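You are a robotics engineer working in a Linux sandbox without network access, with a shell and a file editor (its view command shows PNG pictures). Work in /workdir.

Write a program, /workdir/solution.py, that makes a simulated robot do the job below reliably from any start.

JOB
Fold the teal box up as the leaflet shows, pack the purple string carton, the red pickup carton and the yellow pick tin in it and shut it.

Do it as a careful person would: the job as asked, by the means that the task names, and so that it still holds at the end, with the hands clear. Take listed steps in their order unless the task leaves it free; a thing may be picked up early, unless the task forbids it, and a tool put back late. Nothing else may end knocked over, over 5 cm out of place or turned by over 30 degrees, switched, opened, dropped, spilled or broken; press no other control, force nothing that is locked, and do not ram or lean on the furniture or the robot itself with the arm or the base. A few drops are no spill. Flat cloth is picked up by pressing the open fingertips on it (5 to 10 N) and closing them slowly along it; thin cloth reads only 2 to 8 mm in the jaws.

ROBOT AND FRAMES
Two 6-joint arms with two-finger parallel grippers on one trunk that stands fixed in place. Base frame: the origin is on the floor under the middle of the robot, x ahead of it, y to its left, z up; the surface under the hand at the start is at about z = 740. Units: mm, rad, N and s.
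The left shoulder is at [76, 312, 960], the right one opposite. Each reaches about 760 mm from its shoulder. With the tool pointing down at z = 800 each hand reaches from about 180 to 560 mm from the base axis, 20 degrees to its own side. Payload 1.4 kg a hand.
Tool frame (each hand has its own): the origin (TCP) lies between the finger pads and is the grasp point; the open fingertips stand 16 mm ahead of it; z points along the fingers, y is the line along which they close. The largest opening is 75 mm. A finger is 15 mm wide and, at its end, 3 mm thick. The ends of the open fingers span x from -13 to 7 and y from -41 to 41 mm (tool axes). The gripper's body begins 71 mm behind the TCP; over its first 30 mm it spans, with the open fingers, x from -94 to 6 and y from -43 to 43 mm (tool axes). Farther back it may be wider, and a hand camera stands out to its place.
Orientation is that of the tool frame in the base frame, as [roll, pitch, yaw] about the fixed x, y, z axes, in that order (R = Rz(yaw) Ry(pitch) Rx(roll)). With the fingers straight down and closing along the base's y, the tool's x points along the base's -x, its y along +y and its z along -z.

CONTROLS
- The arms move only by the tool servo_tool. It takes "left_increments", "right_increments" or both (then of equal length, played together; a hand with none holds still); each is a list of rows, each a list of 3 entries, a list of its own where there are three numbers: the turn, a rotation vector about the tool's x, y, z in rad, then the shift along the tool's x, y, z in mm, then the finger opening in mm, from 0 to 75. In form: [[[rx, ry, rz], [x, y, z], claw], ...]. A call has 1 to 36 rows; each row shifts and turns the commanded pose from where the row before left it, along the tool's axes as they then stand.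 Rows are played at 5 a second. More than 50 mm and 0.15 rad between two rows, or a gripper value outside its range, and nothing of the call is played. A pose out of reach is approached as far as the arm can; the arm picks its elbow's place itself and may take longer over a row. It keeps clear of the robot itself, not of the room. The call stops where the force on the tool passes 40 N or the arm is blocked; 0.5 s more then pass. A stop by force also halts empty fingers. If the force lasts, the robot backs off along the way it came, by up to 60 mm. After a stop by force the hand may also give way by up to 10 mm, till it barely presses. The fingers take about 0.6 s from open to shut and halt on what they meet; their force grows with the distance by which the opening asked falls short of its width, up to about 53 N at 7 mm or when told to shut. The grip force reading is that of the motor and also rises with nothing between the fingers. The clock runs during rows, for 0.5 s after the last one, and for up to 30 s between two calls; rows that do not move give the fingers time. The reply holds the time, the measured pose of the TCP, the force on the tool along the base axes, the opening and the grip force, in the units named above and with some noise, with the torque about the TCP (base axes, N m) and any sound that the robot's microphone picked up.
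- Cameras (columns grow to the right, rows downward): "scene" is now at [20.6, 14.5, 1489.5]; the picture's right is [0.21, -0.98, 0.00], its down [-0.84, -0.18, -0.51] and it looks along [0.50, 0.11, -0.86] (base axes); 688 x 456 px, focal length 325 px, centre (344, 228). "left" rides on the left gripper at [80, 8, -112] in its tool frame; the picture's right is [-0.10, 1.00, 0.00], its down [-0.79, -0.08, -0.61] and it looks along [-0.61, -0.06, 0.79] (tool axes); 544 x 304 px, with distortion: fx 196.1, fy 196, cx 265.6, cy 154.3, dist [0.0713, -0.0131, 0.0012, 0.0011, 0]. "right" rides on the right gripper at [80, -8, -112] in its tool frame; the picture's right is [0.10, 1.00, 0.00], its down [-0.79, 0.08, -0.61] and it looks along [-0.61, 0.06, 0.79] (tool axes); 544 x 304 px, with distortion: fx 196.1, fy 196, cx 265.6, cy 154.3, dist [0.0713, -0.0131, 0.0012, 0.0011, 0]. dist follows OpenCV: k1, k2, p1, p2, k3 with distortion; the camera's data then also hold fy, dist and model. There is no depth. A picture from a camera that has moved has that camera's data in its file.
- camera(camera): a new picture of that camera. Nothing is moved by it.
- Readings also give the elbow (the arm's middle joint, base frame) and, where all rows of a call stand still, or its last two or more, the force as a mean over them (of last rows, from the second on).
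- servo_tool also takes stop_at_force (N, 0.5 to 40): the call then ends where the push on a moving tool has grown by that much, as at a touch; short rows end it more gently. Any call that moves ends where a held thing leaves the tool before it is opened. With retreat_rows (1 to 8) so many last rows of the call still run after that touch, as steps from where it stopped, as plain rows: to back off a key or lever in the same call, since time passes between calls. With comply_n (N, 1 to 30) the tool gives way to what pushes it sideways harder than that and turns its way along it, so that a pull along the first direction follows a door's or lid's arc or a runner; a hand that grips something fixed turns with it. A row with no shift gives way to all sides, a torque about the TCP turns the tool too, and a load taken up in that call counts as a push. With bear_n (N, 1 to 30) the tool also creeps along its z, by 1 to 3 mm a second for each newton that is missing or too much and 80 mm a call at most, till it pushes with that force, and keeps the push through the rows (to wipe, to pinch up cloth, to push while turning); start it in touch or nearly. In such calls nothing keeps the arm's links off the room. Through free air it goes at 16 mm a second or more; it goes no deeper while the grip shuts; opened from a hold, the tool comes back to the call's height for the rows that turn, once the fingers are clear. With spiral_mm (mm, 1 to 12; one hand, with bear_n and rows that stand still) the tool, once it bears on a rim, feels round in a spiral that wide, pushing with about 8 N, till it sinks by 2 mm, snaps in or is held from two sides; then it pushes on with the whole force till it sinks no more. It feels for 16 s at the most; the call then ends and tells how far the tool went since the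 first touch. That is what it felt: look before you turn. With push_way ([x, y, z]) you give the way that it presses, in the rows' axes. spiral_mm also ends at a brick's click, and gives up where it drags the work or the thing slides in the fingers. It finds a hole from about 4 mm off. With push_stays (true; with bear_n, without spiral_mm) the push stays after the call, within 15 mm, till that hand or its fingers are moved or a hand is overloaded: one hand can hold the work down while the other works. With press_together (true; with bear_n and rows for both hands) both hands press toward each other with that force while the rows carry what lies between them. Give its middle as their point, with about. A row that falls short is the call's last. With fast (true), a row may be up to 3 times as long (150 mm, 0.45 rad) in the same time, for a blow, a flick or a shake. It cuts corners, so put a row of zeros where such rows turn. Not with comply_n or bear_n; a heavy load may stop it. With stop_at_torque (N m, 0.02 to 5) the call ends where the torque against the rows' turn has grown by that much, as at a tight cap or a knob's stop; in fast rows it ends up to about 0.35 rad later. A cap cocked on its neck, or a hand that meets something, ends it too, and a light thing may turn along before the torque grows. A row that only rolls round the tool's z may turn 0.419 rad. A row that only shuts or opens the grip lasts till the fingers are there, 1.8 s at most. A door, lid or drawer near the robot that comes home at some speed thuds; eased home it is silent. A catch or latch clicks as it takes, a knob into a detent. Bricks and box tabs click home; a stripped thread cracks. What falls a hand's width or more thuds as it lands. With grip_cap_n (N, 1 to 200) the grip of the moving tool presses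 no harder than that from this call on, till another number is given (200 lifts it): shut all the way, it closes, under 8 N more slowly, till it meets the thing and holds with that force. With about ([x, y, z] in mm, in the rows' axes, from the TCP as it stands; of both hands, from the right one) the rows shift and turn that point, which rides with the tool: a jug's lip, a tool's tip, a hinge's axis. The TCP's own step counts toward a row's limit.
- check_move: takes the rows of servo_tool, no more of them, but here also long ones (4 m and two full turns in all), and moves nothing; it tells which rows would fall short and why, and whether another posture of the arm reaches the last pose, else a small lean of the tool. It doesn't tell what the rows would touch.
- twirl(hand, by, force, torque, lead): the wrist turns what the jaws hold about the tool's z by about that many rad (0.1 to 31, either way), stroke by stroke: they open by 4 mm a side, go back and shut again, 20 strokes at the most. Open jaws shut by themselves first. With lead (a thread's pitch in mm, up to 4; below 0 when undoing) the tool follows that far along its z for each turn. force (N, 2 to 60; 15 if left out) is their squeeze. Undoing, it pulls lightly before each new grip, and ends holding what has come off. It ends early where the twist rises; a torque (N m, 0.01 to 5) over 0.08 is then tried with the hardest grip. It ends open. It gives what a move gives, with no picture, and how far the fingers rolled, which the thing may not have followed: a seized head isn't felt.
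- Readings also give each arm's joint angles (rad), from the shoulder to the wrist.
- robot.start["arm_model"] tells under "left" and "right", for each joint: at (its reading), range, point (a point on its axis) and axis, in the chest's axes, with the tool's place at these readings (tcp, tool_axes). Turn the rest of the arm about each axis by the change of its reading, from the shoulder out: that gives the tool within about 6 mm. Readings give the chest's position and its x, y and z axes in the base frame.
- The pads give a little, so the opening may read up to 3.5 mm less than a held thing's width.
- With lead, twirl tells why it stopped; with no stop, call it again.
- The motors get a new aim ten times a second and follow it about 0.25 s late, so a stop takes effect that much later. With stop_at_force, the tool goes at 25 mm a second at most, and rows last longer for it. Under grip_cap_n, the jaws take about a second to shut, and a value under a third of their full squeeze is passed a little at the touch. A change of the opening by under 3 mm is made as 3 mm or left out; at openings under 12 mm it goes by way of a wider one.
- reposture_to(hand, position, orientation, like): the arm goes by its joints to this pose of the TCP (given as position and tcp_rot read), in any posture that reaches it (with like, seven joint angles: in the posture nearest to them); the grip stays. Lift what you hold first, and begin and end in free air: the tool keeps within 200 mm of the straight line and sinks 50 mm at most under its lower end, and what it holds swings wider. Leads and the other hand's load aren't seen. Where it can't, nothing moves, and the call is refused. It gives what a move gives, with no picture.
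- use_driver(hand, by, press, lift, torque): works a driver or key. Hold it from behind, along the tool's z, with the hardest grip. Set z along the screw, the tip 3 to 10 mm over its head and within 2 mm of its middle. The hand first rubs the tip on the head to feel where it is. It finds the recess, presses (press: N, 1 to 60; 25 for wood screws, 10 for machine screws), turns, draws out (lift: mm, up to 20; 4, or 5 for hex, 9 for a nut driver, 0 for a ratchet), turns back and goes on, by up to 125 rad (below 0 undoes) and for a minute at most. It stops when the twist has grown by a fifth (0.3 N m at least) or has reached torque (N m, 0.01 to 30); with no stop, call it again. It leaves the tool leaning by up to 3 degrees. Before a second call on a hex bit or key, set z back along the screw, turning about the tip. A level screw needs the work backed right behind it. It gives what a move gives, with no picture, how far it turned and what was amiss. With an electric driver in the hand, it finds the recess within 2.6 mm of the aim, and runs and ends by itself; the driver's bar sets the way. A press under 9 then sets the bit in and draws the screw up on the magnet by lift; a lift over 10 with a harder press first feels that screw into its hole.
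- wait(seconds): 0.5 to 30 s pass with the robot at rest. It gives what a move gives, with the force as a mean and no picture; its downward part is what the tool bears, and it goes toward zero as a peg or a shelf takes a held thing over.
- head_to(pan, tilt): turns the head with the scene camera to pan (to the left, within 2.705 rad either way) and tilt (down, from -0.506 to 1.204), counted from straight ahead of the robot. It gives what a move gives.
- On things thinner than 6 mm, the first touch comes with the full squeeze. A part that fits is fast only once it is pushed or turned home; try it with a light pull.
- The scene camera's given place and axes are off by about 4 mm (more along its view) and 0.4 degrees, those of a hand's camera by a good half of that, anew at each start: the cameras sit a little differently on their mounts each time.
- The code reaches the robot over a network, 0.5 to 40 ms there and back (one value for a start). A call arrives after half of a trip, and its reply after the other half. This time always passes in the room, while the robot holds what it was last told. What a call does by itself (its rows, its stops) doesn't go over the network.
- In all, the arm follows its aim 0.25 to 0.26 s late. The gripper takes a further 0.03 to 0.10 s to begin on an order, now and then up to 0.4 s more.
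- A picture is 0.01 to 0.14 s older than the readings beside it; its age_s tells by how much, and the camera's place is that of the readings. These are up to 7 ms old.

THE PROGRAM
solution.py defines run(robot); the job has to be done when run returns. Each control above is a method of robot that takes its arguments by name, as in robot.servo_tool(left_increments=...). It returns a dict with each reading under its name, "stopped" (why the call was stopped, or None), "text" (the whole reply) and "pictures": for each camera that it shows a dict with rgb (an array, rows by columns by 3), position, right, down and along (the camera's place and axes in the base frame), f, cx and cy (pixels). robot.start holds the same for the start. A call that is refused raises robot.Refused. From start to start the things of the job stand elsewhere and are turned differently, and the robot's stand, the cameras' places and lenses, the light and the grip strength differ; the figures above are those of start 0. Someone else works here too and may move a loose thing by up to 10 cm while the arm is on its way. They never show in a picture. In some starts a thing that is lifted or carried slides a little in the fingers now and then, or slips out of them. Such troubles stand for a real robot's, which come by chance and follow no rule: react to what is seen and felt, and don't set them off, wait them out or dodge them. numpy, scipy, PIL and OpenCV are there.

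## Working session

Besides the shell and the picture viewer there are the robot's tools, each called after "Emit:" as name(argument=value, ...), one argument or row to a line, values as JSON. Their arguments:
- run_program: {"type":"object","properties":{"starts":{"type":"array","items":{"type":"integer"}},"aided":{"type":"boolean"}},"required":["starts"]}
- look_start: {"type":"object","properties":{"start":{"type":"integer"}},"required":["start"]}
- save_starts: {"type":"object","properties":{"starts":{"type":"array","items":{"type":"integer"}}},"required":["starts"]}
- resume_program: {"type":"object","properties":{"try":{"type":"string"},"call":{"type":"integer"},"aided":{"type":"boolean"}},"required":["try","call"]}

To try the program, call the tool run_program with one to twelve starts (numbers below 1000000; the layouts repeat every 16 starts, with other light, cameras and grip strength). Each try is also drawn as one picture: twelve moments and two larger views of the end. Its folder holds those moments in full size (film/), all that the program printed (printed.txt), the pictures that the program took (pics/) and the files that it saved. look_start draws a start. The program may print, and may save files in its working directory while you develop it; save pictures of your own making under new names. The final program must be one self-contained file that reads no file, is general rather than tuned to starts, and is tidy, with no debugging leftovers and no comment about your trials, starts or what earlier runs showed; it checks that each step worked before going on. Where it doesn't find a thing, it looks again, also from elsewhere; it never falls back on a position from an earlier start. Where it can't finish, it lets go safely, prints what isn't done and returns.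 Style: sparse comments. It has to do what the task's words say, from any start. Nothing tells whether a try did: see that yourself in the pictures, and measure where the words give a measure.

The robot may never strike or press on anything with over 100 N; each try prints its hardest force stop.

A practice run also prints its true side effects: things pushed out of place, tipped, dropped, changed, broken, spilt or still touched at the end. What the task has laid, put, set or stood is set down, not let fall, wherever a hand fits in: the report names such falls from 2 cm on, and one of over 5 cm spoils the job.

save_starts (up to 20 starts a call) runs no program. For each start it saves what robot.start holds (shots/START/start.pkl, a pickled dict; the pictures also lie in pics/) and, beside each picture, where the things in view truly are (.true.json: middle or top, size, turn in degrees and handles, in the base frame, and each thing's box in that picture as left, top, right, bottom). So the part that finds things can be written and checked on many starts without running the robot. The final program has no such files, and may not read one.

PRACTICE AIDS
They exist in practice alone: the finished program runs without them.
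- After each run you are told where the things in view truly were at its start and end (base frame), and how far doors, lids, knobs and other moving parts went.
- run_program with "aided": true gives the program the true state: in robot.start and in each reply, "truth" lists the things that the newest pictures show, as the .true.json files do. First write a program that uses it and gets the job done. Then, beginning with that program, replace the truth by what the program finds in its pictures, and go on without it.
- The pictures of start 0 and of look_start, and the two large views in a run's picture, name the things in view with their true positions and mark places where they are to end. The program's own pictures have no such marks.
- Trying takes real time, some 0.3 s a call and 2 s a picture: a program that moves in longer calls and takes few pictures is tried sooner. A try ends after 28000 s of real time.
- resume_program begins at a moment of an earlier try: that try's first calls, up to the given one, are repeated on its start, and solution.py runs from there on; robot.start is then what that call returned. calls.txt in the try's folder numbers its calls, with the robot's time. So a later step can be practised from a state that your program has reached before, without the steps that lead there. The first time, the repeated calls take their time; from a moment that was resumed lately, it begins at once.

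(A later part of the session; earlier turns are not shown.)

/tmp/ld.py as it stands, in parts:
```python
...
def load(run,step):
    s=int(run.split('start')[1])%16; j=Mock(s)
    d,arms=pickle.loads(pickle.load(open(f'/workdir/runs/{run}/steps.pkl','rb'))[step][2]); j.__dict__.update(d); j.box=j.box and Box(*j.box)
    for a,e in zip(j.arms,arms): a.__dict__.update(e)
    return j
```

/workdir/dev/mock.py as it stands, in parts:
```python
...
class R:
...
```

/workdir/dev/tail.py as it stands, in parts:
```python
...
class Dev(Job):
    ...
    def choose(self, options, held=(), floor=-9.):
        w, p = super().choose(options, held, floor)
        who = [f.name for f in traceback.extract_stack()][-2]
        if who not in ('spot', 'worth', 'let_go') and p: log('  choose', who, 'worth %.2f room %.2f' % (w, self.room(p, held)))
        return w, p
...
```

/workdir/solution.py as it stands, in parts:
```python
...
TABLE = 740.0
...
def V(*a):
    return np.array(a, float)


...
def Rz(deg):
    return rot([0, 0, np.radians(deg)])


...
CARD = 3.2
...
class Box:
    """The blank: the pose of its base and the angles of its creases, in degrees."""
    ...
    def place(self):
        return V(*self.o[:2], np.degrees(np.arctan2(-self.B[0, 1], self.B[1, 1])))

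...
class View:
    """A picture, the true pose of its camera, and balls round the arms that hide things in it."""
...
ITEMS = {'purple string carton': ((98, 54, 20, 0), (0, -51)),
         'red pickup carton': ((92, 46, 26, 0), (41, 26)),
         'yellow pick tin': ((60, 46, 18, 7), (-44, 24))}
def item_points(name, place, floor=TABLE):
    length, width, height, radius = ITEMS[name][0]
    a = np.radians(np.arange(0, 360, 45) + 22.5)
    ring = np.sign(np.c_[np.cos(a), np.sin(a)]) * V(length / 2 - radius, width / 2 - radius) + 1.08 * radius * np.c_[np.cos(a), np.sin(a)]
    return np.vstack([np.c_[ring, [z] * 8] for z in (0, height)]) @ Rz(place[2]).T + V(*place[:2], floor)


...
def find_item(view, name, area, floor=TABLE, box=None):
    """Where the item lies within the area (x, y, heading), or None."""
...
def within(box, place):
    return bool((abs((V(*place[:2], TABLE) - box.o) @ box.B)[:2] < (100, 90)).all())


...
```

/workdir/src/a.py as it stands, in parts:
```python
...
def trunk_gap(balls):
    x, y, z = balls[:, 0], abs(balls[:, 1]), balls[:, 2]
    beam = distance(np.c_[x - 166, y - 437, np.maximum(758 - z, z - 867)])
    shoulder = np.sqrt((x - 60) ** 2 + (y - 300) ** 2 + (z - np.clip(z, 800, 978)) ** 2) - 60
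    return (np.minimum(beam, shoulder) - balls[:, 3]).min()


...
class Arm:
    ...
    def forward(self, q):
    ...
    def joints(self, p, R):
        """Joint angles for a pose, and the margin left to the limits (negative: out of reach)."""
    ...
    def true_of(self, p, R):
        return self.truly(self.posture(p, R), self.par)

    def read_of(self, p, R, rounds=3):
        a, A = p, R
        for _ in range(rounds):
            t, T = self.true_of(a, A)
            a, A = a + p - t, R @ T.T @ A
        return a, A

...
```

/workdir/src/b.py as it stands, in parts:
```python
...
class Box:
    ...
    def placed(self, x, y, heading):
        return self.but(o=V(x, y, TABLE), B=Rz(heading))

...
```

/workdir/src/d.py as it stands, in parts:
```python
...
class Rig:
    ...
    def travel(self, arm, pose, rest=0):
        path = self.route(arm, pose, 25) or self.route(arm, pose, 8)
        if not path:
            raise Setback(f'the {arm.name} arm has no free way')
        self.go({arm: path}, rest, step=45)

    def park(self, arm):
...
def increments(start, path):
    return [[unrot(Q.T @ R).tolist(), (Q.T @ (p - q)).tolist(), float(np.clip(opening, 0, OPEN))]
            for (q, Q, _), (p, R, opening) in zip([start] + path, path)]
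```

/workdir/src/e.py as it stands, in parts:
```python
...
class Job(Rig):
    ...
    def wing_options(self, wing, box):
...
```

```bash
cd /workdir; for d in runs/076_* runs/077_*; do echo "$d: $(sed -n '/STEP 5 /,/STEP 10/p' $d/log.txt | grep -E 'take_hold l.* w [0-9]\.' | tail -1 | cut -c20-100)"; sed -n '/STEP 6 /,/STEP 10/p' $d/log.txt | grep "look #" | head -8 | sed -E 's/.*trust ([0-9.]+) \[ *([-0-9.]+) +([-0-9.]+) +([-0-9.]+) *\] roll ([-0-9]+).*T\[\[[^]]*\] ([-0-9]+) tilt ([0-9]+).*/\1 y\4 r\5 T\6,\7/' | tr '\n' '|'; echo; done; echo; sed -n '/STEP 23/,/STEP 24/p' runs/077_start5/log.txt | cut -c1-150 | sed -e 's/fs=.*//'
```

```text
runs/076_start1:  [ -9.8 145.5  16.7] err [ 0.  -6.8 14.3] F [-2.5  0.5  3.8] w 4.7
0.71 y1.6 r16 T2,16|0.73 y2.6 r15 T3,15|0.51 y3.6 r-0 T4,1|0.71 y0.9 r-0 T1,0|0.74 y0.5 r-0 T1,0|0.86 y0.4 r-38 T1,37|0.81 y-0.8 r-37 T-1,37|0.74 y-0.8 r-0 T0,0|
runs/076_start11:  [ -8.3 144.4  18.3] err [ 1.9 -7.9 16. ] F [0.1 0.5 4. ] w 7.2
0.76 y-0.4 r16 T0,16|0.78 y0.3 r15 T1,15|0.50 y1.8 r-0 T1,0|0.65 y-19.1 r-0 T-19,0|0.72 y-19.9 r-0 T-20,0|0.67 y-18.4 r-43 T-19,43|0.72 y-19.3 r-42 T-20,43|0.80 y-19.3 r-0 T-19,0|
runs/076_start3:  [ -7.7 138.7  24.4] err [  1.8 -12.7  22.5] F [-2.2  1.   4.7] w 2.8
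0.74 y-1.9 r17 T-2,17|0.71 y-1.1 r16 T0,16|0.69 y-0.7 r-0 T-1,0|0.84 y-10.2 r-0 T-10,0|0.70 y-10.2 r-0 T-10,0|0.65 y-9.7 r-42 T-8,41|0.73 y-10.5 r-41 T-9,42|0.84 y-10.5 r-0 T-10,0|
runs/076_start5: 

runs/076_start6:  [ -8.4 146.7  15.7] err [ 1.6 -5.6 13.4] F [ 0.6 -0.3  2.8] w 7.9
0.79 y-6.7 r14 T-6,14|0.68 y-4.1 r13 T-4,13|0.65 y-3.4 r-0 T-4,0|0.57 y-7.7 r-0 T-8,1|0.64 y-7.6 r-0 T-7,0|0.73 y-5.8 r-34 T-6,34|0.76 y-8.2 r-36 T-10,35|0.74 y-6.4 r-0 T-6,1|
runs/076_start8:  [ -7.8 147.8  17.8] err [ 2.1 -4.6 15.6] F [-1.6  0.9  3.3] w 7.9
0.62 y0.7 r15 T1,14|0.72 y1.6 r13 T2,14|0.46 y2.4 r-0 T3,1|0.51 y0.1 r-0 T1,3|0.49 y-0.4 r-0 T0,2|0.88 y-0.5 r-45 T-1,45|0.82 y-1.8 r-45 T-2,45|0.72 y-1.6 r-0 T-1,1|
runs/077_start1:  [ -9.3 144.9  17.6] err [ 0.4 -7.5 15.4] F [-3.   1.   5.4] w 5.0
0.71 y2.3 r15 T3,15|0.77 y3.4 r14 T4,15|0.49 y4.7 r-0 T5,1|0.77 y-4.5 r-0 T-4,1|0.71 y-4.3 r-0 T-4,0|0.85 y-2.3 r-43 T-4,43|0.86 y-3.1 r-43 T-5,43|0.80 y-3.2 r-0 T-3,0|
runs/077_start11:  [ -7.9 143.3  19.9] err [ 2.2 -8.9 17.6] F [-1.   1.6  3.4] w 4.8
0.77 y3.4 r17 T3,18|0.74 y4.1 r17 T5,17|0.60 y5.2 r-0 T5,0|0.76 y-14.1 r-0 T-14,0|0.68 y-14.5 r-0 T-14,0|0.66 y-12.3 r-43 T-14,42|0.80 y-13.1 r-41 T-15,41|0.82 y-14. r-0 T-14,0|
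runs/077_start3:  [ -7.8 143.   17.2] err [ 1.9 -9.  15.4] F [-1.2  1.8  4.7] w 5.3
0.78 y-3.5 r18 T-3,18|0.78 y-2.2 r17 T-2,18|0.67 y-1.9 r-0 T-2,0|0.82 y-9.3 r-0 T-9,0|0.70 y-9.6 r-0 T-9,0|0.70 y-8.8 r-35 T-8,35|0.78 y-9.6 r-34 T-9,34|0.79 y-10.3 r-0 T-10,0|
runs/077_start4:  [ -7.4 144.7  19.9] err [ 2.5 -7.3 17.8] F [-0.1  0.9  3.7] w 6.6
0.71 y-4.1 r11 T-3,11|0.57 y-1.1 r10 T0,10|0.61 y0. r-0 T0,0|0.71 y-6.4 r-0 T-7,0|0.66 y-10.9 r-0 T-11,0|0.74 y-11.6 r-0 T-11,0|0.71 y-6.2 r-41 T-9,41|0.83 y-7.6 r-40 T-12,41|
runs/077_start5:  [ -6.1 142.6  21.1] err [ 3.9 -9.8 18.5] F [-0.7  1.1  3.4] w 2.8
0.73 y-2.3 r17 T-2,18|0.76 y-0.8 r16 T0,17|0.65 y-0.7 r-0 T0,0|0.78 y-7.9 r-0 T-8,0|0.72 y-10.3 r-0 T-10,0|0.71 y-11.3 r-0 T-11,0|0.66 y-18.2 r-42 T-19,41|0.70 y-19.7 r-40 T-20,41|
runs/077_start6:  [ -8.6 150.5   7.4] err [ 1.4 -2.4  5.3] F [1.  0.7 2.8] w 8.8
0.81 y-3.6 r16 T-4,16|0.81 y-1.5 r14 T-1,14|0.59 y-0.1 r-0 T-1,0|0.68 y-9.2 r-0 T-9,0|0.75 y-9.2 r-0 T-9,0|0.68 y-9.6 r-36 T-9,36|0.77 y-10.5 r-36 T-11,36|0.85 y-9.7 r-0 T-10,0|
runs/077_start8:  [ -8.3 147.6  18.6] err [ 1.6 -4.8 16.3] F [-1.   0.8  3.4] w 7.9
0.62 y6.3 r9 T7,9|0.50 y7.9 r7 T8,9|0.33 y8.6 r-0 T9,6|0.41 y9.4 r-0 T11,5|0.44 y-2.8 r12 T0,12|0.52 y-1.1 r10 T1,11|0.38 y-0.6 r-0 T0,8|0.48 y-0.2 r-0 T0,8|
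runs/077_start9:  [ -6.9 141.2  22.5] err [  3.2 -10.7  19.8] F [-0.4  0.9  5.4] w 2.9
0.72 y-2.6 r17 T-2,17|0.79 y-1. r15 T0,15|0.67 y-0.6 r-0 T0,0|0.75 y0.8 r-0 T1,0|0.77 y0.5 r-0 T1,0|0.85 y-0.2 r-36 T1,36|0.84 y-1.2 r-36 T-1,36|0.79 y-0.6 r-0 T0,0|

STEP 23 pack the red pickup carton | call 310 clock 795.8 real 1536
  look #83 796s trust 0.80 [ 383.6 -150.1  -20.3] roll -0  | T[[ 383. -150.  741.] -20 tilt 0] 
  choose bring_in_reach worth 0.19 room 0.20
  choose pack worth 0.19 room 0.20
  choose pack worth 0.19 room 0.20
    805 begin l [-80.3 153.2   8.8] err [ 2.3 -3.3  1.8] F [0.7 0.7 1.9] w 68.0
    808 pack l [-82.5 154.8   4.1] err [ 0.3 -1.8 -2.8] F [ 0.7 -1.5  0.6] w 45.8
    811 pack l [36.3 28.  71.1] err [-4.5  1.8 -6.9] F [-8.2  6.5  0. ] w 45.8
    813 pack l [38.  25.6  7.6] err [-2.9 -0.5 -2.4] F [ 1.4 -0.6 -0.3] w 45.8
    815 pack l [37.8 26.   4.5] err [-3.  -0.  -5.6] F [ 3.8 -1.8  0.2] w 55.8
    816 pack l [38.2 26.8 69.3] err [-2.7  0.7 -8.8] F [-2.1  1.7 -2.3] w 55.8
  look #86 822s trust 0.79 [ 383.6 -151.6  -20.2] roll -0  | T[[ 383. -151.  741.] -20 tilt 0] 
  SETBACK Setback('the red pickup carton does not lie well inside') ['pack', 'require'] T[[ 383. -151.  741.] -20 tilt 0] 
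  RECOVER
  look #88 822s trust 0.79 [ 383.7 -151.5  -20.2] roll -0  | T[[ 383. -151.  741.] -20 tilt 0] 
  look #89 822s trust 0.79 [ 383.6 -151.5  -20.2] roll -0  | T[[ 383. -151.  741.] -20 tilt 0] 
  choose pack worth 0.16 room 0.16
  choose pack worth 0.17 room 0.18
    832 begin l [50.2 20.6 29.5] err [ 5.8 -6.1 19. ] F [ 3.1 -3.   5.1] w 57.8
    837 pack l [53.6 23.2 29.2] err [ 9.  -3.8 18.6] F [-3.6  1.1  4.2] w 0.0
  SETBACK Setback('the red pickup carton is not in the jaws') ['pack', 'require'] T[[ 386. -155.  741.] -21 tilt 0] 
  RECOVER
    838 let_go l [53.8 21.9 30.3] err [ 0.3 -1.3  0.2] F [-3.9  2.7  0.4] w 22.0
    839 let_go l [25.8 21.7 71.3] err [ 1.6 -1.4 -5.4] F [ 7.7 -5.6 -1.4] w 22.0
  look #92 844s trust 0.74 [ 387.  -155.4  -21. ] roll -0  | T[[ 386. -155.  741.] -21 tilt 0] 
  look #93 844s trust 0.74 [ 387.  -155.5  -21. ] roll -0  | T[[ 386. -155.  741.] -21 tilt 0] 
  choose pack worth 0.09 room 0.10
  choose pack worth 0.11 room 0.12
    854 begin l [44.2 24.6 10.7] err [-0.8 -2.4  0.6] F [-0.4  0.9  1.4] w 58.3
    856 pack l [43.2 25.5  7.8] err [-1.7 -1.6 -2.3] F [-2.9  2.1  0. ] w 45.8
    858 pack l [35.7 28.4 64.7] err [ -5.    2.2 -13.1] F [13.7 -7.2 -0.5] w 45.8
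    860 pack l [37.2 26.9  8.6] err [-3.6  1.  -1.5] F [0.1 0.5 0.4] w 45.8
    862 pack l [36.9 26.7  5.8] err [-4.   0.7 -4.4] F [-1.8  0.3  0.3] w 55.8
    863 pack l [37.8 26.6 68.5] err [-3.   0.5 -9.6] F [-3.2  1.9 -1.9] w 55.8
  look #96 868s trust 0.73 [ 387.  -155.5  -21. ] roll -0  | T[[ 386. -155.  741.] -21 tilt 0] 
STEP 24 pack the yellow pick tin | call 350 clock 868.4 real 1644
```

```bash
cd /workdir; cat src/c.py; sed -n 95,234p src/a.py
```

```text
def plan_grid(x0, x1, y0, y1, cell, z=TABLE):
    x, y = np.meshgrid(np.arange(x0, x1, cell), np.arange(y0, y1, cell), indexing='ij')
    return np.stack([x, y, np.full(x.shape, z)], -1)


def cast(eye, X, z):
    """Where the rays from the eye through X meet the level z."""
    return eye + (X - eye) * (z - eye[2]) / (X[..., 2:] - eye[2])


def find_box(view, shape, headings):
    """Search the whole table for a box that is folded like shape."""
    cell, half = 6.0, 75
    grid = plan_grid(420 - 130 * cell, 420 + 130 * cell, -150 - 140 * cell, -150 + 140 * cell, cell)
    teal = np.nan_to_num(np.clip((sample(view.teal, view.pixels(grid)) - 0.3) / 0.1, -1, 1))
    teal = (teal * np.array([view.shows(row) for row in grid])).astype(np.float32)
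    found = []
    for heading in headings:
        box, shadow = shape.placed(420, -150, heading), np.zeros((2 * half + 1,) * 2, np.float32)
        for panel in PANELS:
            corners = cast(view.pose[0], np.array([box.point(*c, panel=panel) for c in SHAPES[panel]]), TABLE)
            cv2.fillConvexPoly(shadow, np.rint((corners - box.o)[:, 1::-1] / cell + half).astype(int), 1)
        score = cv2.matchTemplate(teal, shadow - 0.3 * cv2.dilate(shadow, np.ones((9, 9))), cv2.TM_CCORR)
        i, j = np.unravel_index(score.argmax(), score.shape)
        found.append((score[i, j], *grid[i + half, j + half, :2], heading))
    boxes = [locate([view], shape.placed(*place), spread_of(12, 3, 0.5, 3, 1)) for _, *place in sorted(found)[-3:]]
    return max(boxes, key=lambda box: merit([view], box))


def find_table(view, box):
    """The x of the table's near edge, and the near left corner of the leaflet that stands behind the box."""
    grid = plan_grid(100, 900, box.o[1] - 200, box.o[1] + 480, 2.0)[:, ::4]
    u = view.pixels(grid)
    red, blue = sample(view.rgb[..., 0], u), sample(view.rgb[..., 2], u)
    bare = np.array([view.shows(row) for row in grid]) & ~maximum_filter(sample(view.teal, u) > 0.05, (9, 1))
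    wood = bare & (blue < 0.75 * red)
    bright = np.percentile(red[wood], 70)
    top = wood & (red > 0.72 * bright)
    step = np.where(bare[4:] & bare[:-4] & top[4:], np.clip((red[4:] - red[:-4]) / bright, 0, 0.3), 0).sum(1)
    step *= uniform_filter1d(top.mean(1), 20, origin=-10)[4:] * (grid[4:, 0, 0] < box.o[0])
    k = step.argmax()
    peak = np.clip(step[max(k - 4, 0):k + 5] - 0.6 * step[k], 0, None)
    near = peak @ grid[2:-2, 0, 0][max(k - 4, 0):k + 5] / peak.sum()
    behind = minimum_filter(bare & ~wood, (25, 1), origin=(-12, 0)) & (grid[..., 0] > box.o[0] + 150) & (grid[..., 0] < near + 480)
    columns = behind.any(0) & (grid[0, :, 1] < box.o[1] + 330)
    if columns.sum() < 10:
        return near, V(near + 380, box.o[1] + 260)
    ends = grid[behind.argmax(0), 0, 0][columns]
    far = np.percentile(ends, 20)
    return near, V(far, grid[0, columns, 1][ends < far + 30].max() + 15)


# length, width, height, radius of the corners; place in the box
ITEMS = {'purple string carton': ((98, 54, 20, 0), (0, -51)),
         'red pickup carton': ((92, 46, 26, 0), (41, 26)),
         'yellow pick tin': ((60, 46, 18, 7), (-44, 24))}


def item_points(name, place, floor=TABLE):
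    length, width, height, radius = ITEMS[name][0]
    a = np.radians(np.arange(0, 360, 45) + 22.5)
    ring = np.sign(np.c_[np.cos(a), np.sin(a)]) * V(length / 2 - radius, width / 2 - radius) + 1.08 * radius * np.c_[np.cos(a), np.sin(a)]
    return np.vstack([np.c_[ring, [z] * 8] for z in (0, height)]) @ Rz(place[2]).T + V(*place[:2], floor)


def item_colour(name, rgb):
    """About 1 on the item, and 0 or less on the things round it."""
    r, g, b = np.moveaxis(rgb + 6, -1, 0)
    if 'purple' in name:
        return (np.minimum(b, 1.4 * r) - g) / np.maximum(r, b) / 0.3
    if 'red' in name:
        return np.minimum((r - g) / r - 0.2, 0.5 - 1.2 * abs(g - b) / r) / 0.35
    return np.minimum((g - b) / g - 0.35, 2.5 * (g / r - 0.6)) / 0.3 * (r > g)


def find_item(view, name, area, floor=TABLE, box=None):
    """Where the item lies within the area (x, y, heading), or None."""
    length, width, height, _ = ITEMS[name][0]
    eye, level, cell = view.pose[0], floor + height, 1.5
    grid = plan_grid(*area, cell, level)
    colour = np.nan_to_num(sample(item_colour(name, view.rgb), view.pixels(grid)))
    ways = np.array([Rz(a)[:, 0] for a in range(0, 360, 15)])
    found = [(2.5, None)]
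    for threshold in (0.25, 0.45, 0.65):
        mask = cv2.morphologyEx((colour > threshold).astype(np.uint8), cv2.MORPH_OPEN, np.ones((2, 2)), anchor=(0, 0))
        for outline in cv2.findContours(cv2.morphologyEx(mask, cv2.MORPH_CLOSE, np.ones((7, 7))), cv2.RETR_EXTERNAL, cv2.CHAIN_APPROX_SIMPLE)[0]:
            hull = cv2.convexHull(outline)
            if not 0.5 < cv2.contourArea(hull) * cell ** 2 / (length * width) < 2.2:
                continue
            X = grid[hull[:, 0, 1], hull[:, 0, 0]]
            ends = X[(X @ ways.T).argmax(0)]
            free = view.shows(ends + 3 * ways)
            if box is not None:
                free &= box.first_hit(eye, ends + 3 * ways, 0) > 1
            if free.sum() < 14:
                continue

            def misfit(x):
                return ((cast(eye, item_points(name, x, floor), level) @ ways.T).max(0) + x[3] - (ends * ways).sum(1))[free]
            for heading in (0, 45, 90, 135):
                fitted = least_squares(lambda x: np.r_[misfit(x), x[3]], V(*X.mean(0)[:2], heading, 0), loss='soft_l1', ftol=1e-3)
                found.append((abs(misfit(fitted.x)).mean() + 0.3 * abs(fitted.x[3]), fitted.x[:3]))
    return min(found, key=lambda f: f[0])[1]
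    x, y, z = balls[:, 0], abs(balls[:, 1]), balls[:, 2]
    beam = distance(np.c_[x - 166, y - 437, np.maximum(758 - z, z - 867)])
    shoulder = np.sqrt((x - 60) ** 2 + (y - 300) ** 2 + (z - np.clip(z, 800, 978)) ** 2) - 60
    return (np.minimum(beam, shoulder) - balls[:, 3]).min()


# ---------------------------------------------------------------- arms

class Arm:
    """Kinematics of one arm, and a model of how its true pose differs from its readings."""

    LIMITS = np.array([[-2.583, 3.019], [-1.536, 2.059], [0.035, 3.054], [-1.536, 1.536], [0.035, 3.107], [-2.059, 2.059]])
    # joint offsets (deg), shoulder turn (deg) and shift, camera shift and turn (deg), sag of the joints (deg)
    PRIOR = V(0, 0, 0, 0, 0, 0, 0, -1, 0, 0, 0, 0, 0, 0, 0, 0, 0, 0, 0, .5, -.5, 2, 1.7, 0)
    SPREAD = V(1.2, 1.2, 1.2, 1.2, 1.6, 1.6, .5, .5, .7, 7, 7, 5, 1.6, 1.6, 2, .3, .3, .3, .01, .5, .5, .7, .7, .3)
    STIFFNESS = V(80, 80, 80, 22, 12, 12) * 1000

    def __init__(self, name, start):
        self.name = name
        s = self.side = 1 if name == 'left' else -1
        self.points = np.array([[60, 300 * s, 919], [80, 300 * s, 960], [80, 300 * s, 1224], [20, 300 * s, 1469],
                                [20, 300 * s, 1543], [20, 300 * s, 1543]], float)
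        self.axes = np.array([[0, 0, -s], [0, 1, 0], [0, 1, 0], [0, 1, 0], [-s, 0, 0], [0, 1, 0]], float)
        self.tcp0 = V(64, 133.7 * s, 1543)
        self.tool0 = np.array([[1, 0, 0], [0, 0, -s], [0, s, 0]], float)
        self.rest = V(250, 520 * s, 1000), Rz(45 * s) @ Ry(-25) @ DOWN, 0
        self.par, self.sights = self.PRIOR.copy(), []
        self.update(start)
        self.aim = self.read
        self.grip, self.astray = self.width, False
        c, C = camera_pose(start['pictures'][name])
        p, R = self.read
        self.mount = R.T @ (c - p), R.T @ C

    def update(self, reply):
        n = self.name
        self.read = V(*reply[n + '_position']), Rotation.from_euler('xyz', reply[n + '_tcp_rot']).as_matrix()
        self.width, self.angles = reply[n + '_width'], reply[n + '_joint angles']

    def forward(self, q):
        R, t, points, axes = np.eye(3), np.zeros(3), [], []
        for point, axis, angle in zip(self.points, self.axes, q):
            points.append(R @ point + t)
            axes.append(R @ axis)
            Q = rot(axis * angle)
            t, R = t + R @ (point - Q @ point), R @ Q
        return R @ self.tcp0 + t, R @ self.tool0, np.array(points), np.array(axes)

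    def joints(self, p, R):
        """Joint angles for a pose, and the margin left to the limits (negative: out of reach)."""
        s = self.side
        w = p - 166.3 * R[:, 2] - 44 * R[:, 0] - V(60, 300 * s, 960)
        a = np.arctan2(w[1], w[0])
        M = rot([0, 0, -a]) @ R @ self.tool0.T
        pitch = np.arctan2(-s * M[0, 1], -s * M[2, 1])
        r, z = np.hypot(w[0], w[1]) - 20 - 74 * np.sin(pitch), w[2] - 74 * np.cos(pitch)
        upper, fore, d = 264, np.hypot(60, 245), np.hypot(r, z)
        e = np.arccos(np.clip((d * d - upper ** 2 - fore ** 2) / (2 * upper * fore), -1, 1))
        q2 = np.arctan2(r, z) - np.arctan2(fore * np.sin(e), upper + fore * np.cos(e))
        q3 = e + np.arctan2(60, 245)
        q = V(-s * a, q2, q3, (pitch - q2 - q3 + np.pi) % (2 * np.pi) - np.pi,
              np.arccos(np.clip(M[1, 1], -1, 1)), np.arctan2(-s * M[1, 0], s * M[1, 2]))
        return q, min((q - self.LIMITS[:, 0]).min(), (self.LIMITS[:, 1] - q).min(), (upper + fore - d) / 100)

    def posture(self, p, R):
        q = self.joints(p, R)[0]
        p0, R0, points, axes = self.forward(q)
        load = np.einsum('ij,ij->i', axes, np.cross(p0 - 60 * R0[:, 2] - points, [0, 0, -1])) / 400
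        return q, load, p - p0

    def truly(self, posture, par):
        q, load, rest = posture
        p, R = self.forward(q + np.radians(par[:6] + par[18:] * load))[:2]
        Q, o = rot(np.radians(par[6:9])), self.points[0]
        return o + Q @ (p + rest - o) + par[9:12], Q @ R

    def true_of(self, p, R):
        return self.truly(self.posture(p, R), self.par)

    def read_of(self, p, R, rounds=3):
        a, A = p, R
        for _ in range(rounds):
            t, T = self.true_of(a, A)
            a, A = a + p - t, R @ T.T @ A
        return a, A

    def posture_of(self, picture):
        c, C = camera_pose(picture)
        R = C @ self.mount[1].T
        return self.posture(c - R @ self.mount[0], R)

    def eye(self, posture, par):
        p, R = self.truly(posture, par)
        return p + R @ (self.mount[0] + par[12:15]), R @ rot(np.radians(par[15:18])) @ self.mount[1]

    def learn(self, sights):
        """Fit the model to sights: (posture, measured pose of the hand's camera, weight matrix)."""
        def misfit(x):
            eyes = [self.eye(sight[0], self.PRIOR + x * self.SPREAD) for sight in sights]
            return np.concatenate([W @ np.r_[e - c, np.degrees(unrot(E @ C.T))] for (e, E), (_, (c, C), W) in zip(eyes, sights)] + [x])
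        self.sights = sights
        self.par = self.PRIOR + self.SPREAD * least_squares(misfit, (self.par - self.PRIOR) / self.SPREAD, loss='soft_l1', f_scale=2, ftol=1e-4).x

    @property
    def pose(self):
        return *self.true_of(*self.read), self.width

    @property
    def goal(self):
        return *self.true_of(*self.aim), self.grip

    @property
    def parked(self):
        return np.linalg.norm(self.goal[0] - self.rest[0]) < 45

    def pushing(self, pose, force, finger=0):
        """The aim at which the soft arm comes to rest at this pose while it pushes with this force."""
        q = self.joints(*pose[:2])[0]
        p0, R0, points, axes = self.forward(q)
        p1, R1 = self.forward(q + np.cross(axes, tip_of(pose, finger) - points) @ force / self.STIFFNESS)[:2]
        return pose[0] + p1 - p0, R1 @ R0.T @ pose[1], pose[2]

    def body(self, q, opening):
        """Balls round the hand and forearm, the wrist last; and how far the arm is from the trunk."""
        p, R, points, _ = self.forward(q)
        h = opening / 2
        jaw = [(-70, 22, -85, 26), (-18, 22, -85, 26), (-12, h + 10, -40, 18), (-50, h + 12, -50, 16), (-3, h + 4, -12, 11), (0, h, 9, 7)]
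        hand = np.array([(-44, 0, -125, 30), (80, 8 * self.side, -112, 24), (30, 0, -112, 20)] + jaw + [(x, -y, z, r) for x, y, z, r in jaw], float)
        hand[:, :3] = p + hand[:, :3] @ R.T
        balls = np.vstack([hand, dots(np.linspace(points[2], points[3], 5), 40), dots(points[4:5], 40)])
        core = np.array([(-44, 0, -125, 16), (80, 8 * self.side, -112, 26), (-44, 25, -80, 26), (-44, -25, -80, 26), (0, h, 5, 0), (0, -h, 5, 0)], float)
        core[:, :3] = p + core[:, :3] @ R.T
        return balls, trunk_gap(np.vstack([core, (*points[3], 23), (*points[4], 37)]))

    def shadow(self):
        """Balls round all of the arm that can hide things from a camera."""
        q = self.joints(*self.pose[:2])[0]
        _, shoulder, elbow, bend, wrist, _ = self.forward(q)[2]
        return np.vstack([self.body(q, self.width)[0] + V(0, 0, 0, 3), dots(np.linspace(shoulder, elbow, 6), 52),
                          dots(np.linspace(elbow, bend, 8), np.linspace(62, 42, 8)), dots(np.linspace(bend, 1.6 * wrist - 0.6 * bend, 4), 42)])
```

View /workdir/runs/077_start3/film.png

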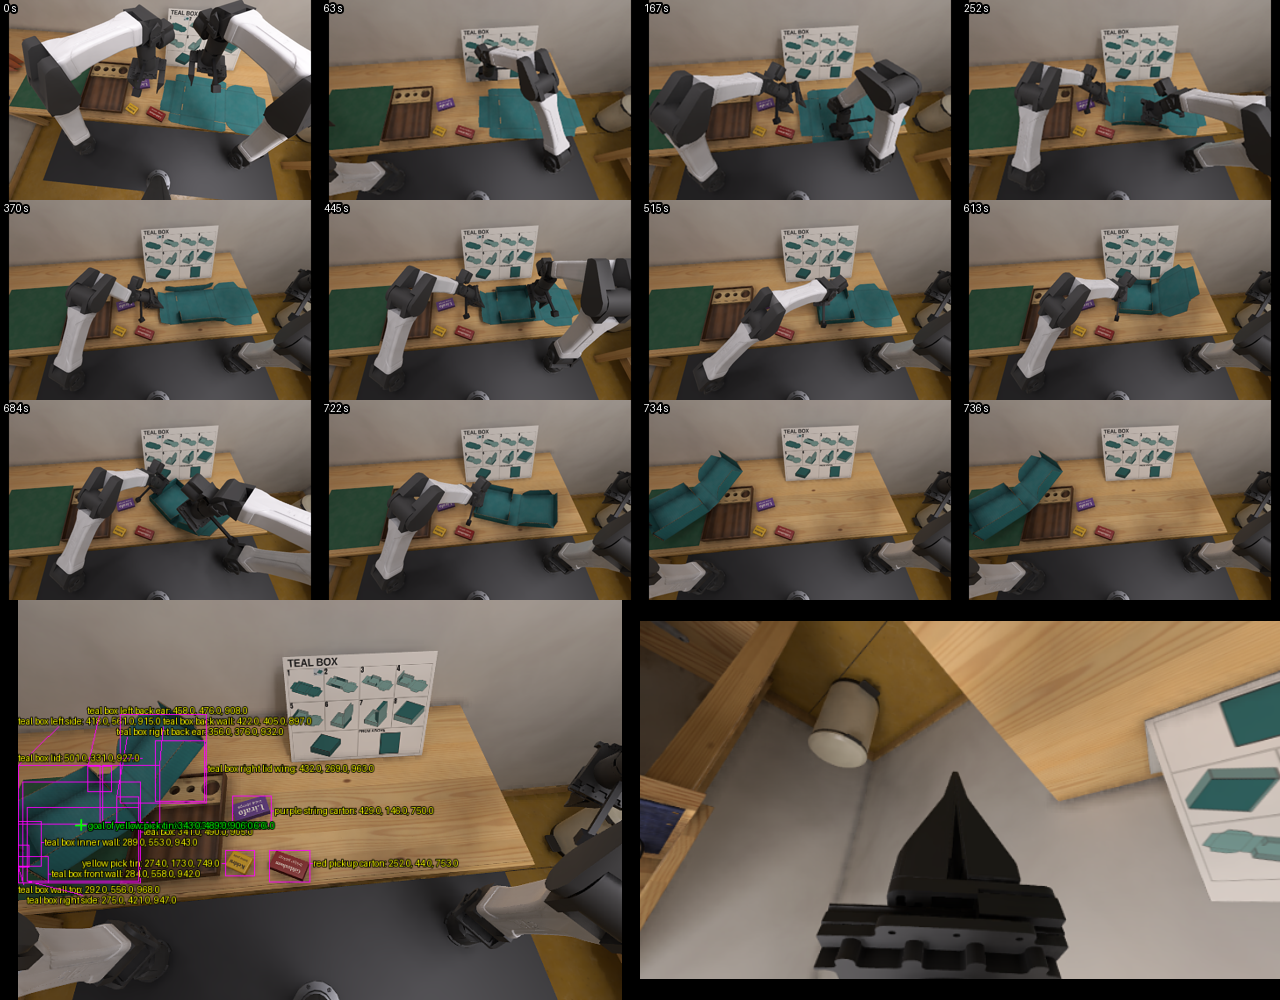

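```bash
cd /workdir; cat /tmp/ld.py; cat > /tmp/t1.py <<'E'
import sys, glob, pickle, cv2, numpy as np
sys.path.insert(0,'/workdir')
from solution import *
np.set_printoptions(suppress=True, precision=1, linewidth=200)
def view_of(s): return View({**s['pic'], 'rgb': cv2.imdecode(s['pic']['rgb'], 1)}, s['pose'], s['balls'])
for d in sorted(glob.glob('runs/077_*')):
    S = pickle.load(open(d+'/shots.pkl','rb')); last = None
    for k, s in enumerate(S):
        if s['cam']!='scene' or not s['box'] or s['box'][2]['back wall']>30 or s['box'][2]['flap']<30: continue
        box = Box(*s['box']); tb = s['truth']['teal box']; T = Box(V(*tb['centre'][:2], 740), Rz(tb['yaw']-180))
        if np.linalg.norm(T.o-box.o)>15 or (last is not None and abs(s['clock']-last)>1 ): last = s['clock']; continue
        last = s['clock']
        out=[]
        for name in ITEMS:
            t = s['truth'][name]; tp = V(*t['centre'][:2], t['yaw'])
            if not within(T, tp): continue
            for fl in (0, CARD):
                p = find_item(view_of(s), name, (200, 700, -450, 550), TABLE+fl, box=box)
                if p is None: out.append(name[:3]+' None'); continue
                e = (V(*p[:2],740)-box.o)@box.B - (V(*tp[:2],740)-T.o)@T.B
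                out.append('%s %s %.0f' % (name[:3] if not fl else '', e[:2], (p[2]-box.place[2]-tp[2]+T.place[2]+90)%180-90))
            x,y,_ = ((item_points(name,tp)-T.o)@T.B).T
            out.append('true x%.0f y%.0f..%.0f |' % (abs(x).max(), y.min(), y.max()))
        if out: print(d[-7:], k, ' '.join(out))
E
python3 /tmp/t1.py | awk '{k=$1; if (k!=p || length($0)>l+20 || $1 ~ /start5/) print; p=k; l=length($0)}' | cut -c1-230
```

```text
import sys,os,pickle; sys.path.insert(0,'/workdir/dev'); sys.argv=sys.argv[:1]
exec(open('/workdir/dev/mock.py').read().split("if __name__")[0])
def load(run,step):
    s=int(run.split('start')[1])%16; j=Mock(s)
    d,arms=pickle.loads(pickle.load(open(f'/workdir/runs/{run}/steps.pkl','rb'))[step][2]); j.__dict__.update(d); j.box=j.box and Box(*j.box)
    for a,e in zip(j.arms,arms): a.__dict__.update(e)
    return j
_start1 74 pur [ 2.2 -1.5] -0  [ 0.7 -1.1] -0 true x50 y-78..-22 |
_start1 79 pur [ 2.3 -0.8] -0  [ 0.7 -0.9] -0 true x50 y-78..-22 | red [3.9 0.6] -1  [2.3 0.1] -1 true x85 y2..48 |
_start1 84 pur [ 2.5 -0.5] -0  [ 0.5 -0.8] -0 true x50 y-78..-22 | red None red None true x85 y2..48 | yel [2.8 2. ] -0  [1.2 1.6] -0 true x68 y-1..45 |
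start11 80 pur [ 3.  -2.7] -0  [ 1.2 -2.7] -0 true x56 y-76..-21 |
start11 85 pur [ 3.1 -2.5] 0  [ 1.5 -2.4] 0 true x56 y-76..-21 | red [ 3.  -1.1] -1  [ 1.4 -1.3] -1 true x84 y5..51 |
start11 94 pur [ 3.2 -2.6] -0  [ 1.4 -2.2] 0 true x56 y-76..-21 | red [ 4.1 -1.1] -1  [ 2.4 -1. ] -1 true x84 y5..51 | yel [1.5 0.8] 3  [0.1 0.9] 2 true x72 y0..48 |
_start4 84 pur [ 4.5 -2.8] 1  [ 2.6 -2.3] 0 true x54 y-79..-25 |
_start4 91 pur [ 4.5 -2.2] 0  [ 2.8 -1.9] 0 true x54 y-79..-25 | red [ 2.8 -0.3] -0  [ 1.1 -0.4] 0 true x82 y0..46 |
_start4 96 pur [ 4.4 -2. ] 0  [ 2.7 -1.7] -0 true x54 y-79..-25 | red [ 2.3 -0.1] -1  [ 0.1 -0.6] -1 true x82 y0..46 | yel [2.5 0.1] -3  [1.2 0.4] -2 true x64 y-8..52 |
_start5 82 pur [ 3.9 -3.1] 1  [ 2.2 -3.1] 1 true x52 y-77..-21 |
_start5 83 pur [ 3.8 -3.1] 1  [ 2.1 -3.1] 1 true x52 y-77..-21 |
_start5 84 pur [ 3.5 -3. ] 1  [ 2.1 -3.1] 1 true x52 y-77..-21 |
_start5 87 pur [ 3.5 -2. ] 0  [ 1.8 -2. ] -0 true x52 y-77..-23 | red [3.7 0.3] -0  [1.6 0.5] 0 true x89 y3..49 |
_start5 88 pur [ 3.3 -1.9] 0  [ 1.7 -1.8] -0 true x52 y-77..-23 | red [3.8 0.2] -0  [1.5 0.4] 0 true x89 y3..49 |
_start5 89 pur [ 3.2 -2.2] -0  [ 1.6 -2. ] -0 true x52 y-77..-23 | red [3.6 0.4] -1  [1.6 0.4] -0 true x89 y3..49 |
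_start5 90 pur [ 3.3 -1.9] 0  [ 1.6 -1.7] 0 true x52 y-77..-23 | red [3.7 0.3] -0  [1.5 0.4] 0 true x89 y3..49 |
_start5 93 pur [ 2.8 -2.8] -0  [ 1.1 -2.6] 0 true x53 y-76..-22 | red [ 3.  -0.9] -0  [ 1.1 -1.3] -0 true x90 y4..50 |
_start5 94 pur [ 2.7 -3. ] -1  [ 1.1 -2.5] -0 true x53 y-76..-22 | red [ 2.6 -0.9] 0  [ 1.  -1.2] -0 true x90 y4..50 |
_start5 97 pur [ 2.7 -2.6] -0  [ 1.  -2.4] -0 true x53 y-76..-22 | red [ 3.6 -0.4] -1  [ 1.6 -0.5] -1 true x84 y3..49 |
_start5 98 pur [ 2.9 -2.8] -0  [ 1.  -2.4] -0 true x53 y-76..-22 | red [ 3.6 -0.5] -1  [ 1.6 -0.6] -1 true x84 y3..49 |
_start5 99 pur [ 2.6 -2.7] -0  [ 1.  -2.4] 0 true x53 y-76..-22 | red [ 3.5 -0.4] -1  [ 1.6 -0.5] -1 true x84 y3..49 |
_start5 102 pur [ 2.7 -2.8] -0  [ 0.8 -2.5] -0 true x53 y-76..-22 | red [ 4.  -0.3] -1  [ 2.1 -0.5] -1 true x84 y3..49 | yel [3.2 0.3] 1  [1.1 1. ] 2 true x73 y0..47 |
_start9 76 pur [ 3.2 -1.4] -0  [ 1.2 -1.3] 0 true x53 y-78..-24 |
_start9 81 pur [ 3.3 -1.3] 0  [ 1.3 -1.2] 1 true x53 y-78..-24 | red [ 2.4 -0.2] -0  [ 0.2 -0.4] 0 true x84 y4..52 |
_start9 86 pur [ 3.2 -1.1] 0  [ 1.5 -0.9] 0 true x53 y-78..-24 | red [3.4 0.4] 0  [1.  0.1] 0 true x84 y4..52 | yel [-0.   0.2] 6  [-1.6 -0.2] 6 true x71 y1..49 |
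```

```bash
cd /workdir; sed -n 1,94p src/a.py; ls dev; grep -h "out of reach" runs/07[3-7]*/log.txt | cut -c1-200 | sort | uniq -c | head -20
```

```text
import re
from functools import partial
from itertools import product

import cv2
import numpy as np
from scipy.ndimage import map_coordinates, maximum_filter, minimum_filter, uniform_filter1d
from scipy.optimize import least_squares, nnls
from scipy.spatial.distance import cdist
from scipy.spatial.transform import Rotation

TABLE = 740.0
TIP = 16.0
OPEN = 75.0


def V(*a):
    return np.array(a, float)


def rot(v):
    return cv2.Rodrigues(np.array(v, float))[0]


def unrot(R):
    return Rotation.from_matrix(R).as_rotvec()


def Rx(deg):
    return rot([np.radians(deg), 0, 0])


def Ry(deg):
    return rot([0, np.radians(deg), 0])


def Rz(deg):
    return rot([0, 0, np.radians(deg)])


def sin(deg):
    return np.sin(np.radians(deg))


def cos(deg):
    return np.cos(np.radians(deg))


DOWN = np.diag([-1.0, 1.0, -1.0])


class Setback(Exception):
    """A step went otherwise than planned."""


# ---------------------------------------------------------------- poses: (TCP, rotation, opening of the jaws)

def tip(p, Q, opening=0, finger=0):
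    """The pose that has p between its fingertips, or at the tip of one finger."""
    return p - Q @ V(0, finger * opening / 2, TIP), Q, opening


def tip_of(pose, finger=0):
    return pose[0] + pose[1] @ V(0, finger * pose[2] / 2, TIP)


def altered(pose, up=0, back=0, opening=None):
    p, Q, w = pose
    return p + V(0, 0, up) - back * Q[:, 2], Q, w if opening is None else opening


def blend(a, b, t):
    return a[0] + (b[0] - a[0]) * t, a[1] @ rot(unrot(a[1].T @ b[1]) * t), a[2] + (b[2] - a[2]) * t


def shares(n):
    return np.arange(1, n + 1) / n


def gap(balls, others):
    """The least distance between two sets of balls (x, y, z, radius)."""
    return (cdist(balls[:, :3], others[:, :3]) - balls[:, 3:] - others[:, 3]).min(initial=1000)


def dots(points, radius=0):
    return np.c_[points, np.full(len(points), radius)]


def distance(beyond):
    """The signed distances from a block of points that lie so far beyond its faces."""
    return np.linalg.norm(np.maximum(beyond, 0), axis=1) + np.minimum(beyond.max(1), 0)


def trunk_gap(balls):
a_kin.py
cal0.py
cal1.py
e1.py
e10.py
e11.py
e12.py
e13.py
e14.py
e15.py
e16.py
e17.py
e18.py
e19.py
e2.py
e20.py
e21.py
e22.py
e23.py
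e24.py
e25.py
e26.py
e27.py
e28.py
e29.py
e3.py
e30.py
e4.py
e5.py
e6.py
e7.py
e8.py
e9.py
geo.py
items.py
kp.py
lib0.py
mock.py
off.py
sheet.py
sub.py
tail.py
vis0.py
vt.py
x_base.py
      1       ! ["left hand out of reach, approached as far as the arm can: row 3 (row 3: the arm would meet the robot's body; short by 6.0 mm and 0.0 rad)"]
      1       ! ["left hand out of reach, approached as far as the arm can: row 3 (row 3: the arm would meet the robot's body; short by 6.0 mm and 0.017 rad)"]
      1       ! ["right hand out of reach, approached as far as the arm can: row 1 (row 1: the arm would meet the robot's body; short by 10.0 mm and 0.087 rad)"]
      1       ! ["right hand out of reach, approached as far as the arm can: row 1 (row 1: the arm would meet the robot's body; short by 11.0 mm and 0.0 rad)"]
      1       ! ["right hand out of reach, approached as far as the arm can: row 1 (row 1: the arm would meet the robot's body; short by 14.0 mm and 0.0 rad)"]
      1       ! ["right hand out of reach, approached as far as the arm can: row 1 (row 1: the arm would meet the robot's body; short by 16.0 mm and 0.0 rad)"]
      1       ! ["right hand out of reach, approached as far as the arm can: row 1 (row 1: the arm would meet the robot's body; short by 4.0 mm and 0.0 rad)"]
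      1       ! ["right hand out of reach, approached as far as the arm can: row 1 (row 1: the arm would meet the robot's body; short by 7.0 mm and 0.052 rad)"]
      1       ! ["right hand out of reach, approached as far as the arm can: row 2 (row 2: the arm would meet the robot's body; short by 3.0 mm and 0.0 rad)"]
      1       ! ["right hand out of reach, approached as far as the arm can: row 32 (row 32: the arm would meet the robot's body; short by 4.0 mm and 0.035 rad)"]
      1       ! ["right hand out of reach, approached as far as the arm can: row 34 (row 34: the arm would meet the robot's body; short by 5.0 mm and 0.035 rad)"]
      1       ! ["right hand out of reach, approached as far as the arm can: row 35 (row 35: the arm would meet the robot's body; short by 8.0 mm and 0.07 rad)"]
      1       ! ['left hand out of reach, approached as far as the arm can: row 1 (row 1: the arm would meet the other arm; short by 21.0 mm and 0.0 rad)']
      1       ! ['right hand out of reach, approached as far as the arm can: row 1 (row 1: the arm would meet the other arm; short by 11.0 mm and 0.0 rad)', 'the left forearm leant on something, up to 5 N']
      1       ! ['right hand out of reach, approached as far as the arm can: row 1 (row 1: the arm would meet the other arm; short by 12.0 mm and 0.0 rad)', 'the left forearm leant on something, up to 4 N']
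      1       ! ['right hand out of reach, approached as far as the arm can: row 1 (row 1: the arm would meet the other arm; short by 18.0 mm and 0.0 rad)', 'the left forearm leant on something, up to 5 N']
      1       ! ['right hand out of reach, approached as far as the arm can: row 1 (row 1: the arm would meet the other arm; short by 3.0 mm and 0.087 rad)']
      1       ! ['right hand out of reach, approached as far as the arm can: row 1 (row 1: the arm would meet the other arm; short by 8.0 mm and 0.0 rad)', 'the left forearm leant on something, up to 4 N']
      1       ! ['right hand out of reach, approached as far as the arm can: row 1 (row 1: the arm would meet the other arm; short by 8.0 mm and 0.0 rad)', 'the left forearm leant on something, up to 7 N']
      1       ! ['right hand out of reach, approached as far as the arm can: row 1 (row 1: the arm would meet the other arm; short by 8.0 mm and 0.0 rad)']
```

```bash
cd /workdir; grep -l check_move dev/*.py; ls runs/*/*.pkl runs/*/*.npy runs/*/*.json 2>/dev/null | grep -v -E "shots|steps" | head -20; cat dev/e7.py | head -40; cat > /tmp/t2.py <<'E'
exec(open('/tmp/ld.py').read())
np.set_printoptions(suppress=True, precision=1, linewidth=200)
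j=load('077_start6',19); box=j.box.placed(430.2,-154,-65.2); j.box=box
w,plan=j.choose(j.wing_options('near wing',box)); print(w)
arm=j.right
for m in plan:
  for pose in m[arm]:
    q,mar=arm.joints(*arm.read_of(*pose[:2])); p,R,pts,_=arm.forward(q)
    core = np.array([(-44, 0, -125, 16), (80, 8 * arm.side, -112, 26), (-44, 25, -80, 26), (-44, -25, -80, 26)],float); core[:,:3]=p+core[:,:3]@R.T
    print(p, q, '%.2f'%mar, 'gaps', V(*[trunk_gap(b[None]) for b in np.vstack([core,(*pts[3],23),(*pts[4],37)])]), 'bend',pts[3],'wrist',pts[4],'cam',core[1,:3])
E
python3 /tmp/t2.py | head -8
```

```text
dev/e7.py
dev/x_base.py
runs/005_start12/cal.pkl
runs/006_start12/states.pkl
runs/007_start12/states.pkl
runs/008_start12/states.pkl
runs/009_start12/states.pkl
runs/010_start15/states.pkl
runs/011_start12/states.pkl
runs/012_start15/states.pkl
runs/013_start12/states.pkl
runs/014_start1/states.pkl
runs/015_start1/states.pkl
runs/016_start1/states.pkl
runs/017_start1/states.pkl
runs/018_start1/checks.pkl
runs/018_start1/states.pkl
runs/019_start1/states.pkl
runs/020_start1/states.pkl
runs/021_start1/states.pkl
runs/022_start1/states.pkl
runs/023_start1/states.pkl
RESUME = None
def main(b, robot):
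    L, R = b.L, b.R; rng = np.random.default_rng(1); D = []
    b.go((R, V(380, -250, 950), DOWN, 0), (L, V(300, 620, 950), Rz(50) @ DOWN, 0), quiet=True, rest=2)
    def rows(a, p, Q, g):
        q, A = a.aim; return [[unrot(A.T @ Q).tolist(), (A.T @ (p - q)).tolist(), g]]
    def clear(a, p, Q):
        q, A = a.aim; w = unrot(A.T @ Q); J = [a.joints(q + (p - q) * t, A @ rot(w * t)) for t in np.linspace(0, 1, 25)]
        return min(j[1] for j in J) > .03 and abs(np.diff([j[0] for j in J], axis=0)).max() < .5
    while len(D) < 700:
        p = V(rng.uniform(100, 330), rng.uniform(-520, 150), rng.uniform(720, 950))
        Q = tool(direction(rng.uniform(-100, 130), rng.uniform(10, 90)), rng.normal(size=3))
        if (p - 166 * Q[:, 2])[0] > 230 or not clear(R, p, Q): continue
        g = float(rng.choice([0, 75])); D.append(('body', R.aim, (p, Q), g, robot.check_move(right_increments=rows(R, p, Q, g))['text']))
    b.go((R, V(400, -330, 900), DOWN, 0), (L, V(400, 250, 900), DOWN, 0), quiet=True, rest=2)
    while len(D) < 1400:
        c = V(rng.uniform(300, 480), rng.uniform(-200, 50), 770); P = []
        for a in (L, R):
            P.append((c + rng.uniform(-1, 1, 3) * V(70, 50, 30) + V(0, 20 * a.side, 0), tool(direction(-90 * a.side + rng.uniform(-80, 80), rng.uniform(35, 90)), rng.normal(size=3))))
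        if not (clear(L, *P[0]) and clear(R, *P[1])): continue
        g = float(rng.choice([0, 75])); D.append(('arms', (L.aim, R.aim), P, g, robot.check_move(left_increments=rows(L, *P[0], g), right_increments=rows(R, *P[1], g))['text']))
    pickle.dump(D, open('checks.pkl', 'wb'))
0.0608346849954512
[ 127.8 -121.6  930.5] [ 1.8 -0.1  2.3  1.1  2.2  0.1] 0.48 gaps [144.2  21.   83.4 114.3 189.2 135.3] bend [  18.7  -80.3 1133.4] wrist [  19.8  -86.3 1059.6] cam [  74.8 -205.6 1026.1]
[ 156.6 -120.4  896. ] [ 1.6 -0.1  2.4  0.8  2.2 -0.1] 0.63 gaps [109.2  19.5  48.4  79.6 162.4 120.4] bend [  47.8  -86.5 1098.4] wrist [  47.7  -85.2 1024.4] cam [ 102.9 -204.5  991.2]
[ 156.6 -120.4  896. ] [ 1.6 -0.1  2.4  0.8  2.2 -0.1] 0.63 gaps [109.2  19.5  48.4  79.6 162.4 120.4] bend [  47.8  -86.5 1098.4] wrist [  47.7  -85.2 1024.4] cam [ 102.9 -204.5  991.2]
[ 171.6 -116.5  906.3] [ 1.5 -0.1  2.3  0.8  2.1 -0. ] 0.70 gaps [132.5  27.9  71.3  97.9 177.2 137.9] bend [  84.7  -86.  1123.8] wrist [  85.6  -77.9 1050.3] cam [ 111.5 -200.3  997.8]
[ 187.5 -114.9  915. ] [ 1.3 -0.2  2.3  0.9  2.   0. ] 0.68 gaps [151.3  37.4  90.8 112.9 192.3 152.9] bend [ 122.4  -89.6 1144.2] wrist [ 125.9  -77.7 1071.2] cam [ 120.2 -195.5 1004.2]
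[ 203.7 -115.7  921.6] [ 1.1 -0.1  2.2  0.9  1.9  0.1] 0.65 gaps [165.7  47.7 106.6 128.8 206.6 166.8] bend [ 159.9  -97.4 1159.2] wrist [ 166.3  -84.4 1086.6] cam [ 129.  -190.2 1010.5]
[ 219.1 -118.8  926.3] [ 1.  -0.1  2.1  0.9  1.8  0.2] 0.62 gaps [180.1  58.7 123.8 143.5 219.  178.7] bend [ 195.9 -109.4 1168.8] wrist [ 204.6  -97.2 1096.4] cam [ 138.1 -184.4 1016.5]
```

```bash
cd /workdir; python3 - <<'E'
import pickle
D=pickle.load(open('runs/018_start1/checks.pkl','rb'))
import collections,re
c=collections.Counter(re.sub(r'[\d.]+','#',d[-1])[:400] for d in D)
for k,v in c.most_common(5): print(v,repr(k))
E
cat src/a.py src/b.py src/c.py src/d.py src/e.py > solution.py; cat >> solution.py <<'E'

def run(robot):
    import pickle
    job = Job(robot); rng = np.random.default_rng(0); D = []
    for arm in job.arms: job.park(arm)
    for arm in (job.right, job.left):
        s = arm.side
        q0 = V(0.9, 0.1, 1.8, 0.6, 1.6, 0)
        p, R = arm.forward(q0)[:2]
        job.travel(arm, (*arm.true_of(p, R), 0))
        n = 0
        while n < (330 if s < 0 else 130):
            q1 = V(rng.uniform(0.9, 2.3), rng.uniform(-0.7, 0.7), rng.uniform(1.7, 3.0), rng.uniform(-0.6, 1.5), rng.uniform(0.6, 2.7), rng.uniform(-2, 2))
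            p, R, pts, _ = arm.forward(q1)
            if not (740 < p[2] < 1050 and R[2, 2] < 0.1 and p[0] > 60 and pts[4][0] < 130): continue
            qs = np.linspace(q0, q1, 37)[1:]; g = float(rng.choice([0, 60]))
            rows = increments((*arm.aim, g), [(*arm.forward(q)[:2], g) for q in qs])
            try: t = robot.check_move(**{arm.name + '_increments': rows})['text']
            except robot.Refused as e: t = 'REFUSED ' + str(e)
            D.append((arm.name, qs, g, t)); n += 1
        job.park(arm)
    pickle.dump(D, open('checks.pkl', 'wb'))
E
```

```text
748 'every row is in reach'
217 "right hand would fall short: row # (row #: the arm would meet the robot's body; short by # mm and # rad; no clear posture reaches the last pose from here)"
193 'left hand would fall short: row # (row #: the arm would meet the other arm; short by # mm and # rad; another posture of the arm reaches the last pose)\nright hand would fall short: row # (row #: the arm would meet the other arm; short by # mm and # rad; another posture of the arm reaches the last pose)'
53 "right hand would fall short: row # (row #: the arm would meet the robot's body; short by # mm and # rad; no clear posture reaches the last pose from here; it does with the tool turned by [-#, #, -#] rad about the base axes)"
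45 "right hand would fall short: row # (row #: the arm would meet the robot's body; short by # mm and # rad; no clear posture reaches the last pose from here; it does with the tool turned by [-#, #, #] rad about the base axes)"
```

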